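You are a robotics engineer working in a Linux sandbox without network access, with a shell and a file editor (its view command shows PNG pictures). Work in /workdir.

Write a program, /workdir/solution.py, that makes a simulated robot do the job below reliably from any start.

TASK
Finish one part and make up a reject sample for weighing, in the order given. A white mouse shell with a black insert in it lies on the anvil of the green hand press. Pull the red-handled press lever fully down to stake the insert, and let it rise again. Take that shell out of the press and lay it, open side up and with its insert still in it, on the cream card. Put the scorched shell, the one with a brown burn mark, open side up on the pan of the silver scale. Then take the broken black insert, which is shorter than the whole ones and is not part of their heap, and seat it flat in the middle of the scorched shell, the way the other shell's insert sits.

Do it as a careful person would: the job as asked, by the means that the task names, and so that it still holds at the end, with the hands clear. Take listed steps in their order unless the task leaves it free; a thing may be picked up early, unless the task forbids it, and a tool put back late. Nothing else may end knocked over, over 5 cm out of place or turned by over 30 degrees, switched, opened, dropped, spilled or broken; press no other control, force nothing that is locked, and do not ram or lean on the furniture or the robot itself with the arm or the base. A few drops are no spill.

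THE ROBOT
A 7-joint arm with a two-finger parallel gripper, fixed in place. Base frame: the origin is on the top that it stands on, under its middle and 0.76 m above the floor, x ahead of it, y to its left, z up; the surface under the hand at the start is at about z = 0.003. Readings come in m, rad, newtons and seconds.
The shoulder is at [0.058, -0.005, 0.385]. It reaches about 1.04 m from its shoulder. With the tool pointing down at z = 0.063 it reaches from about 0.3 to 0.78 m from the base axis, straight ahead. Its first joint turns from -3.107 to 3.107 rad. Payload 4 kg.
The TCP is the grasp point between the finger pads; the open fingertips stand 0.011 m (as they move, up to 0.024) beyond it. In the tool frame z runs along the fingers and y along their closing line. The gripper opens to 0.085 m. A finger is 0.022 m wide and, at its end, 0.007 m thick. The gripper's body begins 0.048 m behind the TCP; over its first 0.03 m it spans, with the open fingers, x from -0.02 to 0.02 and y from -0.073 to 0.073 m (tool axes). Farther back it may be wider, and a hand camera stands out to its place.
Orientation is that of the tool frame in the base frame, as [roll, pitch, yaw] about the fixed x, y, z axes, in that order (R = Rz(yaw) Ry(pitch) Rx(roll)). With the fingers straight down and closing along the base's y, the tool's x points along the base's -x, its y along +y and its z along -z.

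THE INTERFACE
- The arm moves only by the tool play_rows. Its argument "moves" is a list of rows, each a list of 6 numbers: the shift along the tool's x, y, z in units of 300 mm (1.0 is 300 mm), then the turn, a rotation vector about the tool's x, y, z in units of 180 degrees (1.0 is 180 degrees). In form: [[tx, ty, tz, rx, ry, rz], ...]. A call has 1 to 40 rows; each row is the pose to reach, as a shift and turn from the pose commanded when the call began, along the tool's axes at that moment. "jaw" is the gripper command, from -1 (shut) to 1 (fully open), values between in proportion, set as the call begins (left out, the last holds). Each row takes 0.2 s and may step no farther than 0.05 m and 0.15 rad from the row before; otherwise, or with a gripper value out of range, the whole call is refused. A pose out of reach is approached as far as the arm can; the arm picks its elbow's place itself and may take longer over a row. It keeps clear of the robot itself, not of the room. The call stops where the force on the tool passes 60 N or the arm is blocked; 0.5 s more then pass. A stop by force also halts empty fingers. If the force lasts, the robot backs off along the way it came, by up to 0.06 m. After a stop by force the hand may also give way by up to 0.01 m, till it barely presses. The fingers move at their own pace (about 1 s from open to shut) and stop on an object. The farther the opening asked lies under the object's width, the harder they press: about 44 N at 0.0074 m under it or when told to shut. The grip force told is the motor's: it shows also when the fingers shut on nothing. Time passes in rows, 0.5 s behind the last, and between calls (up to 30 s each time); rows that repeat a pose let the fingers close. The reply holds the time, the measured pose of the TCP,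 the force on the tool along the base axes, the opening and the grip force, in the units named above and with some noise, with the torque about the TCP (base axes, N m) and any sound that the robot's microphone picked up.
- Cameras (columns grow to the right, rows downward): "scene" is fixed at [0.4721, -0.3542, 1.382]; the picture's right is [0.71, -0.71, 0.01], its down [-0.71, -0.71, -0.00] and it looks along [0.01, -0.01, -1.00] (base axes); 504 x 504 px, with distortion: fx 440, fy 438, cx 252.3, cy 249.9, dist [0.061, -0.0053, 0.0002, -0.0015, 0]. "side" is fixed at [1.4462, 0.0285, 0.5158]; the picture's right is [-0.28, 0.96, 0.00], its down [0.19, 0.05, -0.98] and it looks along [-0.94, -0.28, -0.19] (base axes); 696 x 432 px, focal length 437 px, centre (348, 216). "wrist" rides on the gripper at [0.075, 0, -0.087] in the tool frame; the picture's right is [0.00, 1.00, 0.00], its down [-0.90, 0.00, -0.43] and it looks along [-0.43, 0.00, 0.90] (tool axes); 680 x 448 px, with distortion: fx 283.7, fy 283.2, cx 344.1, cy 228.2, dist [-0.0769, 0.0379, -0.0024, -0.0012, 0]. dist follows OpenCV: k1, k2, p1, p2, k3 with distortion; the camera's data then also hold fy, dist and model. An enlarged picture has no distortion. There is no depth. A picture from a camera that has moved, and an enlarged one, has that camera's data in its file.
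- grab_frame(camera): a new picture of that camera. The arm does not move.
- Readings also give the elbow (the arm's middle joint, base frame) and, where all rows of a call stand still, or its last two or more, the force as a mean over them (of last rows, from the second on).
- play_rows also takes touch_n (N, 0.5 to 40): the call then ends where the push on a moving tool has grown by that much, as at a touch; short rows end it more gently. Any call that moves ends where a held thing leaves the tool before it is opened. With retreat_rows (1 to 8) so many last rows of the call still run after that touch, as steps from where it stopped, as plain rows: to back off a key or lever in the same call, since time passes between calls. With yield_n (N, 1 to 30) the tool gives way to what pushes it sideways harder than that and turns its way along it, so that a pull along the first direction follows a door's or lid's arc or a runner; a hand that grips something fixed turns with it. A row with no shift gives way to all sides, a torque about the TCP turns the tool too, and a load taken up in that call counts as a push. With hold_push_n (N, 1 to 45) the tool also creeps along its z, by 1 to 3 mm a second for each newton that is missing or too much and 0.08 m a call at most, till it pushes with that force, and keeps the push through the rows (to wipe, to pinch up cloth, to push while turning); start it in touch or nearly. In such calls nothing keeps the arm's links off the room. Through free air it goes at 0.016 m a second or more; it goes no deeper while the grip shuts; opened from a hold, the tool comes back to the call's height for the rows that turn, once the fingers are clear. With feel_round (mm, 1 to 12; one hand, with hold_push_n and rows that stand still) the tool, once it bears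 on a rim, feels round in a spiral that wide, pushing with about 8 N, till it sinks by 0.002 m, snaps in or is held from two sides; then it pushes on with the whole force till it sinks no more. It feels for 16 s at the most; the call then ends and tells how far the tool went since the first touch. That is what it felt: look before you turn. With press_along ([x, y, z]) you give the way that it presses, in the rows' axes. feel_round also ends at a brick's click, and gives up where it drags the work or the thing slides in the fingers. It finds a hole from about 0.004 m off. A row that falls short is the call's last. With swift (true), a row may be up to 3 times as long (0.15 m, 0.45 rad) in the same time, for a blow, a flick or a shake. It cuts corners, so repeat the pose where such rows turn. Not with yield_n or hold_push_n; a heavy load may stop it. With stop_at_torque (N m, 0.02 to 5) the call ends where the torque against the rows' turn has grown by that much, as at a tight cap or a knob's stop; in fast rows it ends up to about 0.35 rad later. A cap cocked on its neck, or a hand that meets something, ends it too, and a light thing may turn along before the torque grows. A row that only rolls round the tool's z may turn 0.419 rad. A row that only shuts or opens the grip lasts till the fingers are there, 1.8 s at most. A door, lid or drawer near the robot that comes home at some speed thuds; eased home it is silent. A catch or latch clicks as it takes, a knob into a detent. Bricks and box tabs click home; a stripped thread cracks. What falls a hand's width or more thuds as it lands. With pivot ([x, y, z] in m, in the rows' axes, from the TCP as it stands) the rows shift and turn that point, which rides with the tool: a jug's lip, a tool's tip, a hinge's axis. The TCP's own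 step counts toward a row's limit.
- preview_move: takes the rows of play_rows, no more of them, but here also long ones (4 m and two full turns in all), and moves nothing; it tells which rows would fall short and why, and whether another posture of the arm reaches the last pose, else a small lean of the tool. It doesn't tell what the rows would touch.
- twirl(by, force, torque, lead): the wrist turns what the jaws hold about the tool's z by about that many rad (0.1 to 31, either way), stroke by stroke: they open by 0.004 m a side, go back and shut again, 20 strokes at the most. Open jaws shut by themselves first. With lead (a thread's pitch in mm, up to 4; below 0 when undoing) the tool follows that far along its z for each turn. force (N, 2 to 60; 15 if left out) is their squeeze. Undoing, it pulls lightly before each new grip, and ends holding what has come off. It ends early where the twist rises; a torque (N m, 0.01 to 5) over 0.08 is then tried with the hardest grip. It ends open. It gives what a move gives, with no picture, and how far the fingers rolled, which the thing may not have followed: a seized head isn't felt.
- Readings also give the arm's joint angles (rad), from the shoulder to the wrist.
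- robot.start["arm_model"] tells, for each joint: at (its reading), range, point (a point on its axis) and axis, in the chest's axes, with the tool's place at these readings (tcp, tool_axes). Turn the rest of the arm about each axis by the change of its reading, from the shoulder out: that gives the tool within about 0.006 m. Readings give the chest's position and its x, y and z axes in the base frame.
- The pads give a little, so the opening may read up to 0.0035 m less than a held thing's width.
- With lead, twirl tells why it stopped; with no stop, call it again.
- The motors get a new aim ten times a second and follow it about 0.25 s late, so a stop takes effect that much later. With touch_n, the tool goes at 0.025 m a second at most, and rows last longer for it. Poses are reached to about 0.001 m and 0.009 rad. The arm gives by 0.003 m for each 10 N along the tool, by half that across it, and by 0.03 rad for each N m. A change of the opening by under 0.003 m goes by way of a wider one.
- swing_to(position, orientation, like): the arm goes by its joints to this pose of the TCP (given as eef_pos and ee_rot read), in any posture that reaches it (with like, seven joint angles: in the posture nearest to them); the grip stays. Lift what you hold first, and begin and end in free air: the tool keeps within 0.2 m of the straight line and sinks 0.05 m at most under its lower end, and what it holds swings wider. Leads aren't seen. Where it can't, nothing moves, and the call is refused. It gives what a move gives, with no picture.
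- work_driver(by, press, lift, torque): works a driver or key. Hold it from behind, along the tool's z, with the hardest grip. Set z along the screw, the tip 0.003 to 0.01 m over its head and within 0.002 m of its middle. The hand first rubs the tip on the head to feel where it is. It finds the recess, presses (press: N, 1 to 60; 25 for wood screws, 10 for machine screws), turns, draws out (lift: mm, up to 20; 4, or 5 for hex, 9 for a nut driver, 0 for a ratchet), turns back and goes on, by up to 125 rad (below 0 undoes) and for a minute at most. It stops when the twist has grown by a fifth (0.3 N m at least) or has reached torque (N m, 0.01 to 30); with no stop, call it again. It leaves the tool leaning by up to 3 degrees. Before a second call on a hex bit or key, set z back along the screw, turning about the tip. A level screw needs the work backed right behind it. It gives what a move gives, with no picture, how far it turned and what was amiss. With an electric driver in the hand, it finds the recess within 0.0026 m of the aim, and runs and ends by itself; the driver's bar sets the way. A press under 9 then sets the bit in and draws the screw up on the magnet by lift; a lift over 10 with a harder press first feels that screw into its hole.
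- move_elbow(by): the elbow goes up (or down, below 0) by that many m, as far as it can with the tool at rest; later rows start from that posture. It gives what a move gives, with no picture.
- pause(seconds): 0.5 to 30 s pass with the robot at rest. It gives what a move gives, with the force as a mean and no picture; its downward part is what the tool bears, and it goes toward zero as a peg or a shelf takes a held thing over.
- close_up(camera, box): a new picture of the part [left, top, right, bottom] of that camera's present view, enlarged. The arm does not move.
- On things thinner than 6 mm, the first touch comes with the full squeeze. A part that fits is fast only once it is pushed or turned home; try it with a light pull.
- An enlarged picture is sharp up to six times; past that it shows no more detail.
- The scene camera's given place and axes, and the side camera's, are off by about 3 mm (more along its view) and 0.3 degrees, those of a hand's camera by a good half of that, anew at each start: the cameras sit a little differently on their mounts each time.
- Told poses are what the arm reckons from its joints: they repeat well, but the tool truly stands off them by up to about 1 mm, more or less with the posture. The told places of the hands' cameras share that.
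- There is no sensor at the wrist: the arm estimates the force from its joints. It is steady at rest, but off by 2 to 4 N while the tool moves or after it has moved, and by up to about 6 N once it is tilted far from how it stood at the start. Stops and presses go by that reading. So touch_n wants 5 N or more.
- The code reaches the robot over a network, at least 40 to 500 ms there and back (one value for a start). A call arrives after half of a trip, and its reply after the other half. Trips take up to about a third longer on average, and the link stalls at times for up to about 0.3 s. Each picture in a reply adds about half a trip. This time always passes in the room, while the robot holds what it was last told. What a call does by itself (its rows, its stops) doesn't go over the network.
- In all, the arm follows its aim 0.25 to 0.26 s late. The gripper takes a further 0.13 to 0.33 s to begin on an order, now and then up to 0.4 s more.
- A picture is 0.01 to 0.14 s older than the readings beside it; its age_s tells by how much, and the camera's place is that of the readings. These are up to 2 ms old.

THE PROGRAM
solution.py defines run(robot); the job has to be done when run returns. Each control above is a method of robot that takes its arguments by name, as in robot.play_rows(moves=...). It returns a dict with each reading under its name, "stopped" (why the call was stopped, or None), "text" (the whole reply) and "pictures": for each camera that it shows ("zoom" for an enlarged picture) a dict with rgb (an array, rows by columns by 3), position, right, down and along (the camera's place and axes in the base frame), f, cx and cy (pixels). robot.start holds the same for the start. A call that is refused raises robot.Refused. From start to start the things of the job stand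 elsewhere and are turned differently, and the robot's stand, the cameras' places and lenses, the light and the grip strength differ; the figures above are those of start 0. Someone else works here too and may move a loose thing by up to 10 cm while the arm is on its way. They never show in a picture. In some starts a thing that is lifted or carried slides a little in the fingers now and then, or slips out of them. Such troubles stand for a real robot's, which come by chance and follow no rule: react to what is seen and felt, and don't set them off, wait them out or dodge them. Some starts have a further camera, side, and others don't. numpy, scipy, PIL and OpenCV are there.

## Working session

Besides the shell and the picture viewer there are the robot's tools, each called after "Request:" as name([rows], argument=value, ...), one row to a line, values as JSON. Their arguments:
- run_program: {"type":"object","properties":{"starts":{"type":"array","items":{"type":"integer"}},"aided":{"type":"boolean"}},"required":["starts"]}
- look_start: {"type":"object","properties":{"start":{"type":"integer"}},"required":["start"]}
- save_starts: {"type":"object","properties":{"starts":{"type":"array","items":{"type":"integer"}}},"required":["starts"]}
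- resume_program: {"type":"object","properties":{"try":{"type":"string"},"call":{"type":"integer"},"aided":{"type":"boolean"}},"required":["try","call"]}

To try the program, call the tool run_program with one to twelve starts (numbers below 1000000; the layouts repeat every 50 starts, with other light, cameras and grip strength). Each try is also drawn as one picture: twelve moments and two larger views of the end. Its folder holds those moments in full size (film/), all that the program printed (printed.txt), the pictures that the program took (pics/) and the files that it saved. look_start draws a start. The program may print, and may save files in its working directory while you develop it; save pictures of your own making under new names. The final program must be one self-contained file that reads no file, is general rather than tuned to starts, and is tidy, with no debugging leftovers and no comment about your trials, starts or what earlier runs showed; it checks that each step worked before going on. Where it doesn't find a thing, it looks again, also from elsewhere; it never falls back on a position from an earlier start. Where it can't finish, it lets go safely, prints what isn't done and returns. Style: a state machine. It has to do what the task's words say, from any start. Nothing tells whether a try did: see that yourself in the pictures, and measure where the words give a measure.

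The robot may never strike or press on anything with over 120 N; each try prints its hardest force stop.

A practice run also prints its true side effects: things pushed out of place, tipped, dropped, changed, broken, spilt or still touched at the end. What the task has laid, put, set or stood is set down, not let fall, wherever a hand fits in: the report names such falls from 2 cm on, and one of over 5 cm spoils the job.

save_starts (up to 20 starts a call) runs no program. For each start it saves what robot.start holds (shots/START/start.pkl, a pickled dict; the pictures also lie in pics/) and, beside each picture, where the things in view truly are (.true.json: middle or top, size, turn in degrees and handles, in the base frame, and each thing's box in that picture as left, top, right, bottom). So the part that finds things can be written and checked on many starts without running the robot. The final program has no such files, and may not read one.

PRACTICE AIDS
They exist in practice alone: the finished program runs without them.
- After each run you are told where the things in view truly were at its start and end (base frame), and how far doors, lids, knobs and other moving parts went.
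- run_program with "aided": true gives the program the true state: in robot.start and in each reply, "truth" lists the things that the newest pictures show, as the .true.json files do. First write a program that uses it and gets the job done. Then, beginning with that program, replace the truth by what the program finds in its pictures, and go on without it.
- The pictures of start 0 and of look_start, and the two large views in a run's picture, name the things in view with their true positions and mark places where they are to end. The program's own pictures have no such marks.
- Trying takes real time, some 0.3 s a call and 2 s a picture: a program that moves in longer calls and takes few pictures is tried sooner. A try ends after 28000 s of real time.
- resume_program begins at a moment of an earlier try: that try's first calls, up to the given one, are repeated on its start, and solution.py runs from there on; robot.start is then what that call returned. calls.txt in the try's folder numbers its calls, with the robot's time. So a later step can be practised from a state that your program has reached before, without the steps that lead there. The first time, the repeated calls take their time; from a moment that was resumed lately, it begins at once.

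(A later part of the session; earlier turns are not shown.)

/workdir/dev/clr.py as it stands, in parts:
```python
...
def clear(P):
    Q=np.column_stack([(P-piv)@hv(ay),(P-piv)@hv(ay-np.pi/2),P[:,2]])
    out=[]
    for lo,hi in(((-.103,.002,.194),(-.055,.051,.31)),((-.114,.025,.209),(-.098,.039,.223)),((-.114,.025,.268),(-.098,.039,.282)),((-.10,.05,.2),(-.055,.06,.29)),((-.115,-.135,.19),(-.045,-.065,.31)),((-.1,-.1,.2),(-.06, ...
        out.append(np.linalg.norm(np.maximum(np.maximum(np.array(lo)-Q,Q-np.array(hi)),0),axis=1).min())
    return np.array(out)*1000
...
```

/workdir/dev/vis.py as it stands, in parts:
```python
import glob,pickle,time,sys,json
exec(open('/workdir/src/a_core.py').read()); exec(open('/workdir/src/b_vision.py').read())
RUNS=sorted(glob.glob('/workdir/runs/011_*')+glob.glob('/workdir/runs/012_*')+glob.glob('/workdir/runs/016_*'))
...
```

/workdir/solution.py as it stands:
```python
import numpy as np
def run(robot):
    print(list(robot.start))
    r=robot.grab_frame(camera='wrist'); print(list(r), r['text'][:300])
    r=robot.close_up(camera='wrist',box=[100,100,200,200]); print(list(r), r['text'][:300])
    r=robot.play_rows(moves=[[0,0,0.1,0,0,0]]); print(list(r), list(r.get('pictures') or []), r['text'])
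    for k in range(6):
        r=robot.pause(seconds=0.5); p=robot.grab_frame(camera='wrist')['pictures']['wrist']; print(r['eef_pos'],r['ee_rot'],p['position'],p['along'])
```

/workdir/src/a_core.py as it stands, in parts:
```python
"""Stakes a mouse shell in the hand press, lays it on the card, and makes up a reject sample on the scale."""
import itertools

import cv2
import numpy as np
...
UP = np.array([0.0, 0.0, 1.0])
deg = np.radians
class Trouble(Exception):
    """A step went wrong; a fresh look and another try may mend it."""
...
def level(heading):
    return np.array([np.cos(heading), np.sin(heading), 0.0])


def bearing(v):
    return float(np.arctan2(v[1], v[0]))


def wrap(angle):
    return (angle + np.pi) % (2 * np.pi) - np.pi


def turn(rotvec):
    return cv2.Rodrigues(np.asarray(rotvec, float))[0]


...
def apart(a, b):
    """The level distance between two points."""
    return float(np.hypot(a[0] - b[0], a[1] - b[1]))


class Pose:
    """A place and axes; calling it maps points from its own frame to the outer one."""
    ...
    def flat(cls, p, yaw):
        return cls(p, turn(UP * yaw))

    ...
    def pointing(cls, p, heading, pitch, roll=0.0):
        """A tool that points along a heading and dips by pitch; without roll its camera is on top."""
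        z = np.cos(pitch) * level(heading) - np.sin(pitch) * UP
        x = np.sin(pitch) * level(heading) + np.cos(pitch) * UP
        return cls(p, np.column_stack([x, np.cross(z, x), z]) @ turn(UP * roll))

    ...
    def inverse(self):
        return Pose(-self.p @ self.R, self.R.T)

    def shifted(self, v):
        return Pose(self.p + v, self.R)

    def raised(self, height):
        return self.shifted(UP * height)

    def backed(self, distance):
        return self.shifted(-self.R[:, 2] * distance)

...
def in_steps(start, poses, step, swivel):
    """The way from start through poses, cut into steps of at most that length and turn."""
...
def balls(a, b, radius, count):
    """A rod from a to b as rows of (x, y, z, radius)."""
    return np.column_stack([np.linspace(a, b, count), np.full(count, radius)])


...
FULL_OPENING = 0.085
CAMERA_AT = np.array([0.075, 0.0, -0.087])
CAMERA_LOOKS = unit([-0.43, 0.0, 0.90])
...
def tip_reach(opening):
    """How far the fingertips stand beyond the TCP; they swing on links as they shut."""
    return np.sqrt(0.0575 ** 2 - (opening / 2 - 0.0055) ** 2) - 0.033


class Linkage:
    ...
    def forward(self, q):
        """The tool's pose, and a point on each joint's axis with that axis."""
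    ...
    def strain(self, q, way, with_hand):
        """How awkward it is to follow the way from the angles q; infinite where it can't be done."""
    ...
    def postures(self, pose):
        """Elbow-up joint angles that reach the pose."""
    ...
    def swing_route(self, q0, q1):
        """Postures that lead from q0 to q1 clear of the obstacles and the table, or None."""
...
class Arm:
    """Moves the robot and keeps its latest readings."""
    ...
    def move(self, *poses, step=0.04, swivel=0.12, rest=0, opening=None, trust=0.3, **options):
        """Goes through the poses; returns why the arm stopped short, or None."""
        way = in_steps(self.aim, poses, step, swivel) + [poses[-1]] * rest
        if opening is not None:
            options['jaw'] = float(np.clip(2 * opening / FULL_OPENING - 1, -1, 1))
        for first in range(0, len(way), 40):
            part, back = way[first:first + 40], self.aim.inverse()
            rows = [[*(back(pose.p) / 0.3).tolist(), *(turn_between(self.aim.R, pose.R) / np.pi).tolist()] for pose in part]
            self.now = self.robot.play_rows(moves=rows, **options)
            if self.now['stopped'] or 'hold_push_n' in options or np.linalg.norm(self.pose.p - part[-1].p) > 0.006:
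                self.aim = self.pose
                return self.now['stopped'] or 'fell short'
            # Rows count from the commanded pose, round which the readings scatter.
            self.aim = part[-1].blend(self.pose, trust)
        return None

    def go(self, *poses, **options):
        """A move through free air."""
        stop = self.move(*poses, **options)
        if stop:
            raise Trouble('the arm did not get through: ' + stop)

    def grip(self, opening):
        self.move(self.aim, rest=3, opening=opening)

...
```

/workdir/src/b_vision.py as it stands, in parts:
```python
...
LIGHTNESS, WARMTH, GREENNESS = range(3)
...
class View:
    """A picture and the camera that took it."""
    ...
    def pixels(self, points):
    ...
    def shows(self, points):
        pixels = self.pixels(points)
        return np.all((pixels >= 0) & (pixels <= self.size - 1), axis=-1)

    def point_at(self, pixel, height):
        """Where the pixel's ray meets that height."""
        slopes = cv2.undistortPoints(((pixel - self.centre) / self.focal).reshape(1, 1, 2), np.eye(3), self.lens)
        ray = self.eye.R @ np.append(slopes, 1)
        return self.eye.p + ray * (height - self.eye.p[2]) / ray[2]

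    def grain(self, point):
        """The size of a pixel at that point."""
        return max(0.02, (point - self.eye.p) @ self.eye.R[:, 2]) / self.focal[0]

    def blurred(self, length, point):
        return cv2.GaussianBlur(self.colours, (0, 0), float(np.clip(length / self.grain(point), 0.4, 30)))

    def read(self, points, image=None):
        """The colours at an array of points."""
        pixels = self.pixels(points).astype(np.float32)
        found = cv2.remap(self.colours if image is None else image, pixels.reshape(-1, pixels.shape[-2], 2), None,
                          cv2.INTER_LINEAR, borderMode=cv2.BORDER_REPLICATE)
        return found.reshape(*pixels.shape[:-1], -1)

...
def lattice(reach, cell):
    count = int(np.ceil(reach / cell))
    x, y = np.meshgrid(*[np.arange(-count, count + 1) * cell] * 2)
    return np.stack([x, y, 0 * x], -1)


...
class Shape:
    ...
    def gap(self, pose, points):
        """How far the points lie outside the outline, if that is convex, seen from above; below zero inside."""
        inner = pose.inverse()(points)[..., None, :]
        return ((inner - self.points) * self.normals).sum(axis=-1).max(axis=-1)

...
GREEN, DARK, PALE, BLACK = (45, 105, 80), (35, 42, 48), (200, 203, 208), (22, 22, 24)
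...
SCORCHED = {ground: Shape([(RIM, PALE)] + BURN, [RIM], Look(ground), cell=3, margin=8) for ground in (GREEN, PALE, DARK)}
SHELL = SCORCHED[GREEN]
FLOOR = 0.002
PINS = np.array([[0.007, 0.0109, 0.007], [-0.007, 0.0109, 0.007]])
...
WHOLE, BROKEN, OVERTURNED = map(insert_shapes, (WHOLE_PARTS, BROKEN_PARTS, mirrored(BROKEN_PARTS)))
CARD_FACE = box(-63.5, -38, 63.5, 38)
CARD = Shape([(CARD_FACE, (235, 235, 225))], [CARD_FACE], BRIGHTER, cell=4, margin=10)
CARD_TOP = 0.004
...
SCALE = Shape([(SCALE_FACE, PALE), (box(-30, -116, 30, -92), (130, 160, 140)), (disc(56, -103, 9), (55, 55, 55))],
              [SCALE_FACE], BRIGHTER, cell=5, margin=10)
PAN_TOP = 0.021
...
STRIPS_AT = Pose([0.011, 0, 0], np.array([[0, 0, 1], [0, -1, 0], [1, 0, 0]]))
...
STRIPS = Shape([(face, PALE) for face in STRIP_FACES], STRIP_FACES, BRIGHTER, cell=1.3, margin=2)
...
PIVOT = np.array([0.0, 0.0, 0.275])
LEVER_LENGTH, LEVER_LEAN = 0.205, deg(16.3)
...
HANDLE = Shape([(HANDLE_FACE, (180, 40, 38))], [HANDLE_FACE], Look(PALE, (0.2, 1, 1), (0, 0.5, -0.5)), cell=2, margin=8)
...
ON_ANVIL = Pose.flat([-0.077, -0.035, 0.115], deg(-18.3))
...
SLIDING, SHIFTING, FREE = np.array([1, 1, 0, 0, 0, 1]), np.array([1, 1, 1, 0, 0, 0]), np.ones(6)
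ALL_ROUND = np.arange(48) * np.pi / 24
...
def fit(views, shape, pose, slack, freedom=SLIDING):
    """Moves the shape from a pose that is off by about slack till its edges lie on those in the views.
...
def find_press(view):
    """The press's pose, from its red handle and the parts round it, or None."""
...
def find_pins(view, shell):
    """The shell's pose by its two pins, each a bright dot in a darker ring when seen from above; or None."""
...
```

View /tmp/a.png

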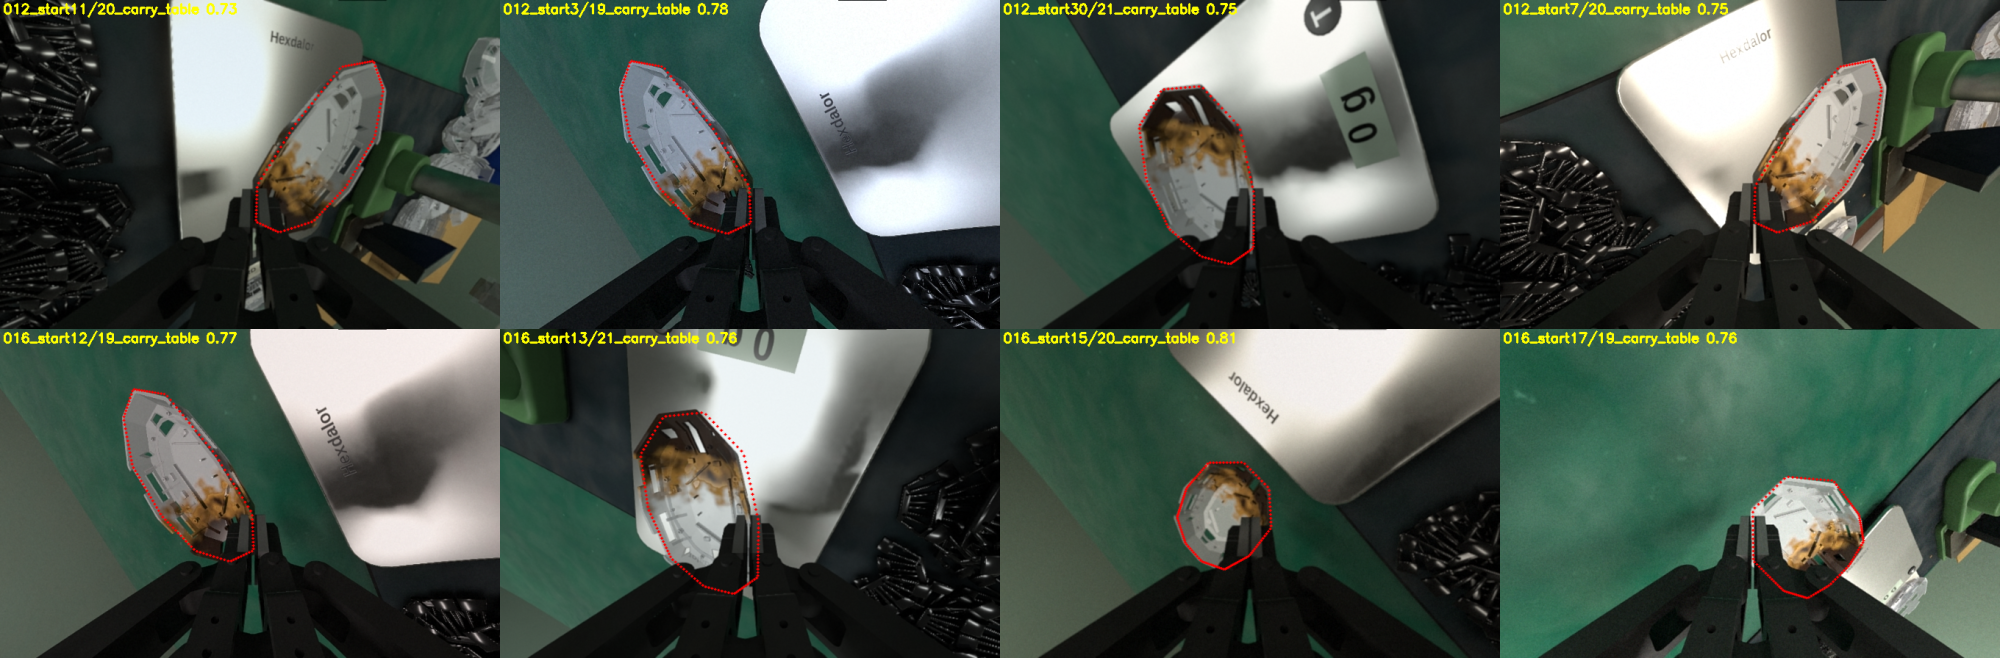

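```bash
cd /workdir; python - <<'E'
s=open('src/a_core.py').read()
s=s.replace('''import itertools

import cv2''','''import collections
import itertools

import cv2''')
a=s.index("    def grip(self, opening):")
s=s[:a]+'''    def touch(self, pose, step=0.002):
        """Creeps toward the pose; returns whether the hand met something on the way."""
        return self.move(pose, step=step, touch_n=5) is not None

    def come_down_on(self, pose):
        """Reaches the pose closely. The joints stick, but alike on like moves, so a miss is aimed off."""
        for _ in range(4):
            self.go(pose.raised(0.005), pose, step=0.0016, trust=0)
            if apart(self.pose.p, pose.p) < 0.00025:
                return
            self.aim = self.aim.shifted((self.pose.p - pose.p) * [1, 1, 0.5])

    def grip(self, opening):
        self.move(self.aim, rest=3, opening=opening)

    def settle(self):
        self.now = self.robot.pause(seconds=0.5)

    def swing(self, pose, q):
        route = self.linkage.swing_route(self.q, q)
        if route is None:
            raise Trouble('no clear way for the arm')
        for goal, like in zip([self.linkage.forward(k)[0] for k in route[:-1]] + [pose], route):
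            try:
                self.now = self.robot.swing_to(position=goal.p.tolist(), like=like.tolist(),
                                               orientation=Rotation.from_matrix(goal.R).as_euler('xyz').tolist())
            except self.robot.Refused as refusal:
                raise Trouble(f'the swing was refused: {refusal}')
            self.aim = self.pose
            if self.now['stopped']:
                raise Trouble('the swing was stopped: ' + self.now['stopped'])

    def prepare(self, choices, with_hand=True):
        """Of the (cost, poses) choices, takes the easiest and swings to its first pose; returns its poses."""
        best, best_q, least = None, None, np.inf
        for cost, poses in sorted(choices, key=lambda choice: choice[0]):
            if cost >= least:
                break
            way = in_steps(poses[0], poses, 0.05, 0.15)
            for q in self.linkage.postures(poses[0]):
                total = cost + 0.04 * np.abs(q - self.q).sum()
                if total < least:
                    total += self.linkage.strain(q, way, with_hand)
                if total < least and self.linkage.swing_route(self.q, q):
                    best, best_q, least = poses, q, total
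        if best is None:
            raise Trouble('out of reach')
        self.swing(best[0], best_q)
        return best
'''
s=s.replace('''            self.now = self.robot.play_rows(moves=rows, **options)
            if self.now['stopped'] or 'hold_push_n' in options or np.linalg.norm(self.pose.p - part[-1].p) > 0.006:
                self.aim = self.pose
                return self.now['stopped'] or 'fell short'
''','''            self.now = self.robot.play_rows(moves=rows, **options)
            stop = self.now['stopped']
            if stop or 'hold_push_n' in options or np.linalg.norm(self.pose.p - part[-1].p) > 0.006:
                self.aim = self.pose
                if stop and 'left the tool' in stop:
                    raise Trouble('it slipped out of the fingers')
                return stop or 'fell short'
''')
open('src/a_core.py','w').write(s)
E
cat > src/c_job.py <<'E'


class Eyes:
    """Takes pictures; those of the hand's camera are placed by the arm's own readings."""

    def __init__(self, robot, arm):
        self.robot, self.arm = robot, arm
        self.cameras = {name: View(picture) for name, picture in robot.start['pictures'].items()}
        self.mount = arm.pose.inverse() @ self.cameras['wrist'].eye

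    def place(self, camera, view):
        if camera == 'wrist':
            view.eye = self.arm.pose @ self.mount
        return view

    def look(self, camera='wrist'):
        self.arm.settle()
        return self.place(camera, View(self.robot.grab_frame(camera=camera)['pictures'][camera]))

    def close_up(self, point, size, camera='wrist'):
        """An enlarged picture of a patch of that size round the point."""
        self.arm.settle()
        whole = self.place(camera, self.cameras[camera])
        half = np.minimum(max(10, size / 2 / whole.grain(point)), whole.size / 2)
        middle = np.clip(whole.pixels(point), half, whole.size - half)
        corners = [int(corner) for corner in (*(middle - half), *(middle + half))]
        return self.place(camera, View(self.robot.close_up(camera=camera, box=corners)['pictures']['zoom']))

    def calibrate(self):
        """Corrects the hand camera's place by where it sees the open fingers."""
        view, told = self.look(), self.arm.pose @ STRIPS_AT
        seen, share = fit([view], STRIPS, spot(view, STRIPS, told, 0.006, [0])[0][1], 0.002, SHIFTING)
        if share > 0.8 and np.linalg.norm(seen.p - told.p) < 0.009:
            self.mount = self.mount.shifted((told.p - seen.p) @ self.arm.pose.R)


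# ---------------------------------------------------------------- the hand's poses

PRESS_BALLS = np.vstack([balls([-0.08, 0.10, 0.03], [-0.08, 0.10, 0.38], 0.04, 9),
                         balls([-0.078, 0.06, 0.23], [-0.078, -0.025, 0.23], 0.04, 4),
                         balls([-0.078, 0.06, 0.29], [-0.078, -0.025, 0.29], 0.04, 4), [[-0.078, -0.03, 0.355, 0.045]],
                         balls([-0.077, -0.035, 0.02], [-0.077, -0.035, 0.11], 0.06, 3),
                         balls(PIVOT - [0.04, 0, 0], PIVOT, 0.025, 2), balls(PIVOT, [0, -0.062, 0.495], 0.016, 9)])


def on_lever(press, angle):
    """The tool round the handle, pointing along the pivot, when the lever is pulled by that angle."""
    out, along = np.array([0, -np.sin(LEVER_LEAN + angle), np.cos(LEVER_LEAN + angle)]), np.array([1.0, 0, 0])
    return press @ Pose(PIVOT + out * LEVER_LENGTH, np.column_stack([out, np.cross(along, out), along]))


def viewpoint(point, heading, dip, distance):
    """The tool's pose at which its camera looks at the point."""
    tool = Pose.pointing(point, heading, dip + np.arctan2(CAMERA_LOOKS[0], CAMERA_LOOKS[2]))
    return tool.shifted(-tool.R @ (CAMERA_LOOKS * distance + CAMERA_AT))


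def upright_over(point, yaw):
    """The upright tool's pose at which its camera stands straight over the point."""
    tool = Pose.pointing(point + UP * 0.16, yaw, np.pi / 2)
    return tool.shifted(-tool.R @ CAMERA_AT)


def pinch(rim, heading, slope, lean=0, roll=1):
    """The tool's pose, in the shell's frame, with its fingers on both sides of the wall under that point of the rim."""
    tool = Pose.pointing(np.array(rim) / 1000, deg(heading), deg(slope), roll * np.pi / 2).backed(-0.013)
    return Pose(tool.p, tool.R @ turn([0, deg(lean) * roll, 0])).backed(tip_reach(0))


PRESS_PINCH = pinch((-50.5, -22.2, 24.5), 53, 65, lean=20)
WALLS = [((-49.5, -23.2, 24.5), 53, 65), ((52.5, -23.2, 24), 132, 60), ((-8, -37.5, 25), 84, 70)]
PINCHES = [pinch(np.multiply(rim, (1, side, 1)), heading * side, slope, roll=roll)
           for rim, heading, slope in WALLS for side in (1, -1) for roll in (1, -1)]

INSERT_WIDTH, STRADDLE, INSERT_SQUEEZE = 0.0277, 0.040, 0.0205
FOOTPRINT = np.array([[x, y, 0] for x, y in ((-0.028, -0.006), (-0.019, -0.013), (-0.011, -0.021), (0.011, -0.021),
                                             (0.014, 0.007), (0.011, 0.021), (-0.011, 0.021), (-0.019, 0.007), (0, 0))])
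PROBES = 0.0009 * np.array([(0, 0, 0), (1, 0, 0), (-1, 0, 0), (0, 1, 0), (0, -1, 0), (1, 1, 0), (-1, -1, 0), (1, -1, 0),
                            (-1, 1, 0), (2, 0, 0), (-2, 0, 0)])

Sighting = collections.namedtuple('Sighting', 'likeness pose shape')
Kind = collections.namedtuple('Kind', 'name forms least decoys')
MAT_TOP = 0.003
GROUNDS = {GREEN: 0.0, DARK: MAT_TOP, PALE: PAN_TOP}
THE_SCALE = Kind('scale', [(SCALE, PAN_TOP)], 0.72, {})
THE_CARD = Kind('card', [(CARD, CARD_TOP)], 0.78, {})
THE_PART = Kind('finished part', [(WHOLE[PALE], CARD_TOP + FLOOR)], 0.55, {})
THE_SHELL = Kind('scorched shell', [(SCORCHED[ground], height) for ground, height in GROUNDS.items()], 0.66, {})
THE_INSERT = Kind('broken insert', [(shapes[ground], height) for shapes in (BROKEN, OVERTURNED) for ground, height in GROUNDS.items()],
                  0.55, WHOLE)


# ---------------------------------------------------------------- the job

class Job:
    """A state machine: each state does one step, checks it, and returns the next state."""

    def __init__(self, robot):
        self.arm = Arm(robot)
        self.eyes = Eyes(robot, self.arm)
        self.press = self.scale = self.card = self.part = self.shell = self.insert = None
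        self.places = {}
        self.views = collections.deque(maxlen=6)
        self.staked = False
        self.to_do = ['staking the insert', 'laying the part on the card', 'putting the scorched shell on the scale',
                      'seating the broken insert']

    def run(self):
        after_trouble = {self.stake: self.survey, self.lay_part: self.check_part, self.weigh_shell: self.check_shell,
                         self.seat_insert: self.check_insert}
        state, tries = self.survey, collections.Counter()
        while state and tries[state] < 10:
            tries[state] += 1
            try:
                state = state()
            except Trouble as trouble:
                print(f'{state.__name__}: {trouble}')
                self.stand_clear()
                state = after_trouble.get(state, state)
        self.stand_clear()
        print('Not done: ' + ', '.join(self.to_do) if state else 'Done.')

    def done(self, step):
        self.to_do = [other for other in self.to_do if not other.startswith(step)]

    def stand_clear(self):
        """Sets down what the hand holds, and draws back."""
        arm = self.arm
        try:
            if arm.now['grip_force'] > 5 and arm.opening > 0.001:
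                arm.touch(arm.aim.raised(-0.16), step=0.005)
        except Trouble as trouble:
            print(trouble)
        arm.grip(min(FULL_OPENING, arm.opening + 0.01))
        arm.move(arm.aim.backed(0.06), step=0.015)
        arm.move(arm.aim.backed(0.03), opening=FULL_OPENING)

    # ------------------------------------------------------------ looking for things

    def vantages(self):
        """Names cameras to search with, moving the arm out of the way and to new lookouts in between."""
        yield 'scene'
        middle = bearing(self.scale.p) if self.scale else 0.0
        for heading in middle + np.array([1.3, 0.5, -0.4, -1.2]):
            self.arm.prepare([(0, [Pose.pointing(level(heading) * 0.38 + UP * 0.56, heading, deg(80))])])
            yield from ('scene', 'wrist')

    def over_scale(self, point, margin=0.0):
        return self.scale is not None and SCALE.gap(self.scale, np.array([*point[:2], PAN_TOP])) < margin

    def sightings(self, view, kind, near, reach):
        """Where the view shows a thing of that kind within reach of a point, the likeliest first."""
        found = []
        for shape, height in kind.forms:
            for likeness, pose in spot(view, shape, Pose.flat([*near[:2], height], 0), reach, count=3):
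                supported = kind is THE_SCALE or self.over_scale(pose.p) == (height == PAN_TOP)
                if likeness < kind.least or not supported:
                    continue
                if not kind.decoys or likeness > spot(view, kind.decoys[shape.look.ground], pose, 0.012)[0][0]:
                    found.append(Sighting(likeness, pose, shape))
        return sorted(found, key=lambda sighting: -sighting.likeness)

    def likely_places(self, kind):
        """Where to look for a thing: where it last was, then wherever it shows from afar."""
        if kind.name in self.places:
            yield self.places[kind.name]
        near = self.places.get(kind.name, self.scale.p if self.scale else self.press.p * 0.7)
        tiles = sorted((near + step for step in lattice(0.28 if kind is THE_PART else 0.84, 0.28).reshape(-1, 3)),
                       key=lambda tile: apart(tile, near))
        for camera in self.vantages():
            view = self.eyes.look(camera)
            if view.grain(near) < 1.3 * kind.forms[0][0].cell:
                found = self.sightings(view, kind, near, 0.6)
            else:
                found = []
                for tile in tiles:
                    if view.shows(tile) and 0.15 < apart(tile, (0, 0)) < 1.0 and not (found and found[0].likeness > kind.least + 0.1):
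                        found += self.sightings(self.eyes.close_up(tile, 0.38, camera), kind, tile, 0.15)
                        found.sort(key=lambda sighting: -sighting.likeness)
            yield from (sighting.pose.p for sighting in found[:2])

    def look_down(self, point, distance):
        self.arm.prepare([(abs(swerve), [viewpoint(point, bearing(point) + swerve, np.pi / 2, distance)])
                          for swerve in (0, 0.5, -0.5, 1, -1)])
        self.views.append(self.eyes.look())
        return self.views[-1]

    def measure(self, kind, place):
        """Looks down on the place and measures the thing there, or near there; None if it isn't there."""
        radius = kind.forms[0][0].radius
        distance = 0.17 + radius
        for _ in range(2):
            view = self.look_down(place, distance)
            if radius < 0.04:
                view = self.eyes.close_up(place, 0.28)
            found = self.sightings(view, kind, place, 0.13)
            if not found:
                return None
            place, off = found[0].pose.p, apart(found[0].pose.p, place)
            if off < 0.04:
                view = self.eyes.close_up(place, 2.6 * radius)
                for likeness, pose, shape in self.sightings(view, kind, place, 0.012):
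                    return Sighting(likeness, fit([view], shape, pose, shape.cell)[0], shape)
        return None

    def locate(self, kind):
        for place in self.likely_places(kind):
            sighting = self.measure(kind, place)
            if sighting:
                self.places[kind.name] = sighting.pose.p
                return sighting
        raise Trouble(f'the {kind.name} is not to be found')

    # ------------------------------------------------------------ the press

    def survey(self):
        for camera in self.vantages():
            press = find_press(self.eyes.look(camera))
            if press:
                self.set_press(press)
                return self.stake
        raise Trouble('the press is not to be found')

    def set_press(self, press):
        self.press = press
        self.arm.linkage.obstacles = np.column_stack([press(PRESS_BALLS[:, :3]), PRESS_BALLS[:, 3]])

    def handle_offset(self):
        """How far the raised handle stands from where it is thought to be."""
        view, tool = self.eyes.look(), on_lever(self.press, 0)
        likeness, handle = spot(view, HANDLE, tool @ Pose([0, 0, 0], turn([np.pi, 0, 0])), 0.04, [0])[0]
        if likeness < 0.6:
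            raise Trouble('the handle is not up')
        return view.point_at(view.pixels(fit([view], HANDLE, handle, HANDLE.cell)[0].p), tool.p[2]) - tool.p

    def stake(self):
        arm = self.arm

        def arc(first, last, step):
            return [on_lever(self.press, deg(angle)) for angle in np.linspace(first, last, 2 + int(abs(last - first) / step))]

        arm.prepare([(0, [on_lever(self.press, 0).backed(0.13)] + arc(0, 110, 10))], with_hand=False)
        self.eyes.calibrate()
        self.set_press(self.press.shifted(self.handle_offset()))
        if not self.staked:
            arm.go(on_lever(self.press, 0).backed(0.06))
            arm.go(on_lever(self.press, 0), touch_n=10)
            arm.grip(0.036)
            stop = arm.move(*arc(0, 96, 4))
            if not stop:
                stop = arm.move(*arc(98, 120, 2), touch_n=25)
                arm.move(arm.aim, rest=10, hold_push_n=35, press_along=[0, 1, 0])
            _, back, up = self.press.inverse()(arm.pose.p) - PIVOT
            angle = np.degrees(np.arctan2(-back, up) - LEVER_LEAN)
            self.staked = bool(stop) and angle > 101
            arm.move(*arc(angle, 0, 4))
            arm.grip(FULL_OPENING)
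            arm.go(on_lever(self.press, 0).backed(0.13))
            if not self.staked:
                raise Trouble('the lever did not come fully down')
            self.handle_offset()
        self.done('staking')
        return self.check_part

    # ------------------------------------------------------------ the two shells

    def part_on_anvil(self):
        """The part's pose by its insert, or None if the anvil is bare."""
        seat = (self.press @ ON_ANVIL).raised(FLOOR)
        self.arm.prepare([(abs(swerve), [viewpoint(seat.p, seat.yaw + swerve, deg(50), 0.28)]) for swerve in (0, 0.15, -0.15)])
        view = self.eyes.close_up(seat.p, 0.14)
        likeness, pose = spot(view, WHOLE[PALE], seat, 0.03, ALL_ROUND[np.cos(ALL_ROUND) > 0.7])[0]
        return fit([view], WHOLE[PALE], pose, 0.0015)[0].raised(-FLOOR) if likeness > THE_PART.least else None

    def card_in_place(self):
        """Whether the card's corners show where they were; the part may cover the rest."""
        view = self.look_down(self.card.p, 0.24)
        corners = CARD_FACE / 1000
        inside, outside = (view.read(self.card(corners + np.sign(corners) * by), view.blurred(0.002, self.card.p))[:, LIGHTNESS]
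                           for by in (-0.007, 0.012))
        return np.sum(inside - np.median(outside) > 0.5) >= 3

    def check_part(self):
        if self.scale is None:
            self.scale = self.locate(THE_SCALE).pose
        if self.card is None or not self.card_in_place():
            self.card = self.locate(THE_CARD).pose
        if THE_PART.name not in self.places:
            self.part = self.part_on_anvil()
            if self.part:
                return self.lay_part
            self.places[THE_PART.name] = (self.press @ ON_ANVIL)([-0.14, 0, 0]) * [1, 1, 0]
        self.part = self.locate(THE_PART).pose.raised(-FLOOR)
        if np.any(np.abs(self.card.inverse()(self.part.p)[:2]) > (0.018, 0.012)):
            return self.lay_part
        self.done('laying')
        return self.check_shell

    def carry_shell(self, kind, shell, choices, with_hand=True):
        """Pinches a shell's wall and sets it down; each choice is the poses from the pinch to the place."""
        arm = self.arm
        _, near, at, *way, place, clear = arm.prepare(
            [(cost, [poses[0].backed(0.13), poses[0].backed(0.04), *poses, poses[-1].backed(0.06)]) for cost, poses in choices], with_hand)
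        arm.go(near, opening=0.018)
        view, mark = self.eyes.look(), shell.raised(FLOOR) if kind is THE_PART else shell
        if max(spot(view, shape, mark, 0.004, [0])[0][0] for shape, _ in kind.forms) < 0.45:
            raise Trouble(f'the {kind.name} has moved')
        if arm.touch(at, step=0.01) and np.linalg.norm(arm.pose.p - at.p) > 0.005:
            raise Trouble('the fingers met something')
        arm.grip(0)
        if not 0.0012 < arm.opening < 0.006:
            raise Trouble('the fingers did not get the wall')
        try:
            arm.go(*way, step=0.02)
            arm.touch(place.raised(-0.008))
        finally:
            carried = arm.pose @ at.inverse() @ shell
            if apart(carried.p, (self.press @ ON_ANVIL).p) > 0.06:
                self.places[kind.name] = carried.p * [1, 1, 0]
        arm.go(arm.aim.raised(0.001), rest=3, opening=0.012)
        arm.go(clear, step=0.015)
        arm.go(clear.raised(0.04), opening=FULL_OPENING)

    def moves_across(self, shell, places, height):
        """The ways to take a shell that lies in the open to one of the (cost, pose) places."""
        choices = []
        for (cost, place), hold in itertools.product(places, PINCHES):
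            at, to = shell @ hold, place @ hold
            cost += 0.15 * sum(abs(wrap(bearing(tool.R[:, 2]) - bearing(tool.p))) for tool in (at, to))
            cost += 0.2 * abs(wrap(place.yaw - shell.yaw))
            choices.append((cost, [at, at.raised(height - shell.p[2]), to.raised(height - place.p[2]), to.raised(0.008), to]))
        return choices

    def lay_part(self):
        part, card = self.part, self.card
        yaw = part.yaw + wrap(2 * (card.yaw - part.yaw)) / 2
        places = [(5 * abs(swerve), Pose.flat(card.p, yaw + swerve)) for swerve in (0, 0.12, 0.25)]
        if part.p[2] < ON_ANVIL.p[2] / 2:
            self.carry_shell(THE_PART, part, self.moves_across(part, places, 0.016 if apart(part.p, card.p) < 0.04 else 0.045))
        else:
            at = part @ PRESS_PINCH
            out = [at, at.raised(0.003), at.shifted(UP * 0.003 - level(part.yaw) * 0.14)]
            self.carry_shell(THE_PART, part, [(cost, out + [place.raised(height) @ PRESS_PINCH for height in (0.05, 0.012, 0)])
                                              for cost, place in places], with_hand=False)
        return self.check_part

    def check_shell(self):
        self.shell = self.locate(THE_SHELL).pose
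        if apart(self.shell.p, self.scale.p) > 0.015:
            return self.weigh_shell
        self.done('putting')
        return self.check_insert

    def weigh_shell(self):
        places = [(abs(swerve), self.scale @ Pose.flat([0, 0, 0], end + swerve)) for end in (0, np.pi)
                  for swerve in (0, 0.4, -0.4, 0.8, -0.8)]
        self.carry_shell(THE_SHELL, self.shell, self.moves_across(self.shell, places, PAN_TOP + 0.011))
        return self.check_shell

    # ------------------------------------------------------------ the broken insert

    def hold_on_insert(self):
        """The upright tool's pose in the insert's frame; of its two ways round, the one that suits the shell."""
        return Pose.pointing(UP * tip_reach(STRADDLE), np.pi * (np.cos(self.shell.yaw - bearing(self.shell.p)) < 0), np.pi / 2)

    def insert_in_shell(self, above):
        """The broken insert as it lies in the shell, from the view above and a slanting one; None if there is none."""
        arm, floor = self.arm, self.shell.raised(FLOOR)
        likeness, pose, shape = max((Sighting(*spot(above, shapes[PALE], floor, 0.035)[0], shapes[PALE])
                                     for shapes in (BROKEN, OVERTURNED)), key=lambda sighting: sighting.likeness)
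        if likeness < 0.5:
            return None
        arm.go(Pose([*pose.p[:2], arm.aim.p[2]], arm.aim.R))
        views = [above, self.eyes.close_up(pose.p, 0.08)]
        starts = [pose.raised(height) for height in (0, 0.003, 0.006)]
        pose, share = max((fit(views, shape, start, 0.0015, FREE) for start in starts), key=lambda result: result[1])
        return Sighting(share, pose, shape)

    def check_insert(self):
        self.arm.prepare([(0, [upright_over(self.shell.p, (self.shell @ self.hold_on_insert()).yaw)])])
        self.views.append(self.eyes.look())
        inside = self.insert_in_shell(self.eyes.close_up(self.shell.p, 0.13))
        if inside:
            lie = self.shell.raised(FLOOR).inverse() @ inside.pose
            DBG('inside', inside.likeness, inside.shape is BROKEN[PALE], lie)
            if inside.shape is BROKEN[PALE] and apart(lie.p, (0, 0)) < 0.004 and lie.p[2] < 0.0017 and lie.R[2, 2] > np.cos(deg(5)):
                self.done('seating')
                return None
            raise Trouble('the insert lies askew in the shell')
        pins = find_pins(self.eyes.close_up(self.shell(PINS.mean(axis=0)), 0.035), self.shell)
        if pins is None:
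            print('the pins do not show')
            return self.check_shell
        self.shell = pins
        self.insert = self.locate(THE_INSERT)
        if self.insert.shape in OVERTURNED.values():
            raise Trouble('the insert lies upside down')
        return self.seat_insert

    def low_way(self, start, winding):
        """Poses of the insert from where it lies to over its seat, always as low as what is under it allows."""
        seat, stops = self.shell.raised(FLOOR), [start]
        if not self.over_scale(start.p):
            stops.append(Pose.flat(self.scale([0, 0.125, 0]), seat.yaw))
        swivel = wrap(seat.yaw - start.yaw) + winding
        stops[1:1] = [Pose.flat(start.p + (stops[-1].p - start.p) * share, start.yaw + swivel * share) for share in (0.25, 0.5, 0.75, 1)]
        way = [start] + in_steps(start, stops[1:] + [seat], 0.005, 0.1)
        feet = np.array([Pose.flat(pose.p * [1, 1, 0], pose.yaw)(FOOTPRINT) for pose in way])
        bare = np.any([(view.read(feet, view.blurred(0.003, start.p))[..., GREENNESS] > 0.22) & view.shows(feet)
                       for view in self.views], axis=0)
        scale_gap, shell_gap = SCALE.gap(self.scale, feet), SHELL.gap(self.shell, feet)
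        known = bare | (scale_gap < 0.03) | (np.linalg.norm(feet[..., :2] - start.p[:2], axis=2) < 0.04)
        under = np.select([shell_gap < 0.005, scale_gap < 0.005, known], [PAN_TOP + 0.026, PAN_TOP, start.p[2] * (start.p[2] < PAN_TOP)], 0.042)
        heights = ndimage.maximum_filter1d(under.max(axis=1), 3) + 0.007
        return [Pose([*pose.p[:2], height], pose.R) for pose, height in zip(way, heights)]

    def seen_in_hand(self, expected, ground):
        """The insert's pose between the fingers, where it is expected to be."""
        view = self.eyes.close_up(expected.p, 0.06)
        likeness, pose = spot(view, BROKEN[ground], expected, 0.007, deg(np.arange(-12, 13, 4)))[0]
        if likeness < 0.45:
            raise Trouble('the insert is not between the fingers')
        return fit([view], BROKEN[ground], pose, 0.001)[0]

    def take_insert(self):
        """Grips the insert across its spine; returns the tool's pose in its frame, and its way to the shell."""
        arm, hold, (_, insert, shape) = self.arm, self.hold_on_insert(), self.insert
        self.views.append(self.eyes.look('scene'))
        ways = [self.low_way(insert, winding) for winding in (0, 2 * np.pi, -2 * np.pi)
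                if abs(wrap(self.shell.yaw - insert.yaw) + winding) < 5.9]
        choices = [(0.01 * len(way), [upright_over(insert.p, (insert @ hold).yaw), insert @ hold] + [pose @ hold for pose in way[::4]])
                   for way in ways]
        chosen = arm.prepare(choices)
        way = next(way for way, (_, poses) in zip(ways, choices) if poses is chosen)
        insert, share = fit([self.eyes.close_up(insert.p, 0.07)], shape, insert, 0.002)
        if share < 0.6:
            raise Trouble('the insert has moved')
        at = insert @ hold
        arm.go(at.raised(0.04), opening=STRADDLE)
        arm.go(at.raised(0.008), step=0.01)
        arm.touch(at.raised(-0.006))
        if arm.pose.p[2] > at.p[2] + 0.003:
            raise Trouble('the fingers met something')
        arm.go(Pose([*at.p[:2], arm.pose.p[2] + 0.0015], at.R))
        slant = self.seen_in_hand(insert, shape.look.ground)
        DBG('vertical', arm.pose.inverse() @ insert, 'straddle', arm.pose.inverse() @ slant, arm.pose.p[2])
        self.parallax = (insert.p - slant.p) @ insert.R * [1, 0, 0]
        arm.grip(INSERT_SQUEEZE)
        if abs(arm.opening - INSERT_WIDTH) > 0.002:
            raise Trouble('the fingers did not get the insert')
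        return Pose(UP * (arm.pose.p[2] - insert.p[2]), hold.R), way

    def seat_insert(self):
        arm, seat = self.arm, self.shell.raised(FLOOR)
        hold, way = self.take_insert()
        try:
            arm.go(*[pose @ hold for pose in way], step=0.04)
            arm.go(seat.raised(0.012) @ hold, step=0.008)
            held = self.seen_in_hand(arm.pose @ hold.inverse(), PALE)
            DBG('in hand', arm.pose.inverse() @ held)
            hold = (held @ Pose.flat(self.parallax, 0)).inverse() @ arm.pose
            for probe in PROBES:
                target = seat @ Pose.flat(probe, 0) @ hold
                arm.come_down_on(target.raised(0.0072))
                arm.touch(target.raised(-0.002), step=0.0016)
                DBG('probe', probe * 1000, seat.inverse() @ arm.pose @ hold.inverse(), arm.pose.p[2])
                if arm.pose.p[2] - target.p[2] < 0.0036:
                    break
            else:
                raise Trouble('the pins do not enter')
        finally:
            self.places[THE_INSERT.name] = arm.pose.p * [1, 1, 0]
        arm.grip(arm.opening + 0.005)
        arm.go(arm.aim.raised(0.045), step=0.01)
        arm.grip(FULL_OPENING)
        return self.check_insert


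def run(robot):
    Job(robot).run()
E
cat > dev/hooks.py <<'E'


import builtins, functools, traceback, pickle
_log=open('log.txt','w',buffering=1)
def _s(x):
    if isinstance(x,Pose): return '<%.1f %.1f %.1f y%.1f t%.1f>'%(*(x.p*1000),np.degrees(x.yaw),np.degrees(np.arccos(min(1,abs(x.R[2,2])))))
    if isinstance(x,Sighting): return '(%.2f %s %s)'%(x.likeness,_s(x.pose),_name(x.shape))
    if isinstance(x,Kind): return x.name
    if isinstance(x,Shape): return _name(x)
    if isinstance(x,View): return 'view%s'%getattr(x,'n','')
    if isinstance(x,(float,np.floating)): return '%.4g'%x
    if isinstance(x,np.ndarray): return str(np.round(x,4).tolist()) if x.size<8 else 'arr'
    if isinstance(x,(list,tuple)): return '['+' '.join(map(_s,x[:3]))+(' ..]' if len(x)>3 else ']')
    return str(x)
def _name(s):
    for k,v in list(globals().items()):
        if isinstance(v,dict) and k.isupper():
            for g,w in v.items():
                if w is s: return k+{GREEN:'g',PALE:'p',DARK:'d'}.get(g,'')
    return next((k for k,v in globals().items() if v is s),'?')
_J=[]
def DBG(*a): builtins.print('%4.0f'%(_J[0].arm.now['time_s'] if _J else 0),*map(_s,a),file=_log)
def print(*a): DBG('!!',*a); builtins.print('%.0f'%_J[0].arm.now['time_s'],*[str(x)[:90] for x in a])
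def _trace(owner,name,args=True):
    f=getattr(owner,name) if owner else globals()[name]
    @functools.wraps(f)
    def g(*a,**k):
        if not args: DBG('==',name)
        r=f(*a,**k)
        if args: DBG('  ',name,*[x for x in a if not isinstance(x,(Job,Arm,Eyes))][:4],'->',r)
        return r
    setattr(owner,name,g) if owner else globals().__setitem__(name,g)
for _n in ('fit','find_press','find_pins'): _trace(None,_n)
for _n in ('sightings','handle_offset','card_in_place'): _trace(Job,_n)
for _n in [n for n in vars(Job) if n in ('survey','stake','review') or n.startswith(('check_','lay_','weigh_','seat_','turn_','empty_','stand_'))]: _trace(Job,_n,False)
_move=Arm.move
def _m(s,*p,**k):
    try: r=_move(s,*p,**k); return r
    finally: DBG('     move',len(p),p[-1],'at',s.pose,'op',s.opening,s.now['grip_force'],'F',s.now['force'],(s.now['stopped'] or '')[:50],[x for x in s.now['text'].split('\n') if 'heard' in x or 'sound' in x] or '')
Arm.move=_m
_swing=Arm.swing
def _w(s,p,q): _swing(s,p,q); DBG('     swing',p,np.round(s.q,2))
Arm.swing=_w
_place=Eyes.place; _N=[0]
def _p(s,c,v):
    v=_place(s,c,v)
    if v is not s.cameras[c]:
        v.n=_N[0]; _N[0]+=1
        pickle.dump(dict(jpg=cv2.imencode('.jpg',v.rgb[...,::-1],[1,97])[1],eye=(v.eye.p,v.eye.R),focal=v.focal,centre=v.centre,lens=v.lens,tool=(s.arm.pose.p,s.arm.pose.R)),open('v%03d.pkl'%v.n,'wb'))
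    return v
Eyes.place=_p
_vi=View.__init__
def _v(s,p): _vi(s,p); s.rgb=p['rgb']
View.__init__=_v
_spot=spot
def spot(v,shape,near,reach,*a,**k):
    r=_spot(v,shape,near,reach,*a,**k)
    if 'count' not in k and shape not in (WHOLE[GREEN],WHOLE[DARK]): DBG('     spot',v,shape,r)
    return r
def run(robot):
    j=Job(robot); _J.append(j); j.run(); DBG('mount',j.eyes.mount.p*1000)
E
cat > dev/build.sh <<'E'
cd /workdir; cat src/a_core.py src/b_vision.py src/c_job.py dev/hooks.py > solution.py; python -m pyflakes solution.py 2>/dev/null | head; python -c "import ast;ast.parse(open('solution.py').read())"
E
sh dev/build.sh; cd /tmp && python -c "exec(open('/workdir/solution.py').read())"
```

```text
(no output)
```

Request:
run_program(starts=[0])

```text
start 0: the program ran to its end; ended at 289 s after 196 calls; force stops 0; side effects: none; picture: runs/018_start0/film.png
truly, at the start (base frame, m): press lever middle [0.606, -0.625, 0.364], turned to -0.0 degrees (shut 0.0, open 110.0); mouse shell middle [0.537, -0.595, 0.129], turned -49.0 degrees; batch card middle [0.354, -0.452, 0.003], turned -45.0 degrees; scorched mouse shell middle [0.609, -0.157, 0.014], turned -81.0 degrees; bench scale pan top [0.494, -0.298, 0.021], turned -45.0 degrees; broken button insert middle [0.554, 0.066, 0.002], turned -88.0 degrees; mouse shell seat top [0.609, -0.157, 0.002], turned -81.0 degrees
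truly, at the end (base frame, m): press lever middle [0.606, -0.625, 0.364], turned to -0.0 degrees (shut 0.0, open 110.0); mouse shell middle [0.355, -0.452, 0.018], turned -46.0 degrees; batch card middle [0.354, -0.452, 0.003], turned -45.0 degrees; scorched mouse shell middle [0.431, -0.327, 0.035], turned -37.0 degrees; bench scale pan top [0.494, -0.298, 0.021], turned -45.0 degrees; broken button insert middle [0.554, 0.066, 0.002], turned -88.0 degrees; mouse shell seat top [0.431, -0.327, 0.023], turned -37.0 degrees; bench scale middle [0.481, -0.311, 0.012], turned -45.0 degrees; button insert middle [0.345, -0.236, 0.03], turned -126.0 degrees; button insert middle [0.34, -0.224, 0.034], turned -145.0 degrees; button insert middle [0.412, -0.181, 0.016], turned -156.0 degrees; button insert middle [0.349, -0.224, 0.023], turned -120.0 degrees; bench scale tare button middle [0.459, -0.411, 0.022], slid to -0.0 (shut 0.0, open 0.002); button insert middle [0.354, -0.217, 0.02], turned -11.0 degrees; button insert middle [0.357, -0.234, 0.015], turned -115.0 degrees; button insert middle [0.398, -0.195, 0.01], turned 80.0 degrees
truly, parts that move: press lever turns from 0 (shut) to 110 (open) degrees: -0 at the start, -0 to 105.1 on the way, -0 at the end; press ram slides from 0 (shut) to 31 (open) mm: 0 at the start, 0 to 29.2 on the way, 0 at the end; bench scale tare button slides from 0 (shut) to 2 (open) mm: -0 at the start, -0 to -0 on the way, -0 at the end
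170 check_insert: the insert lies askew in the shell
182 check_insert: the insert lies askew in the shell
194 check_insert: the insert lies askew in the shell
207 check_insert: the insert lies askew in the shell
219 check_insert: the insert lies askew in the shell
231 check_insert: the insert lies askew in the shell
244 check_insert: the insert lies askew in the shell
256 check_insert: the insert lies askew in the shell
268 check_insert: the insert lies askew in the shell
280 check_insert: the insert lies askew in the shell
289 Not done: seating the broken insert
```

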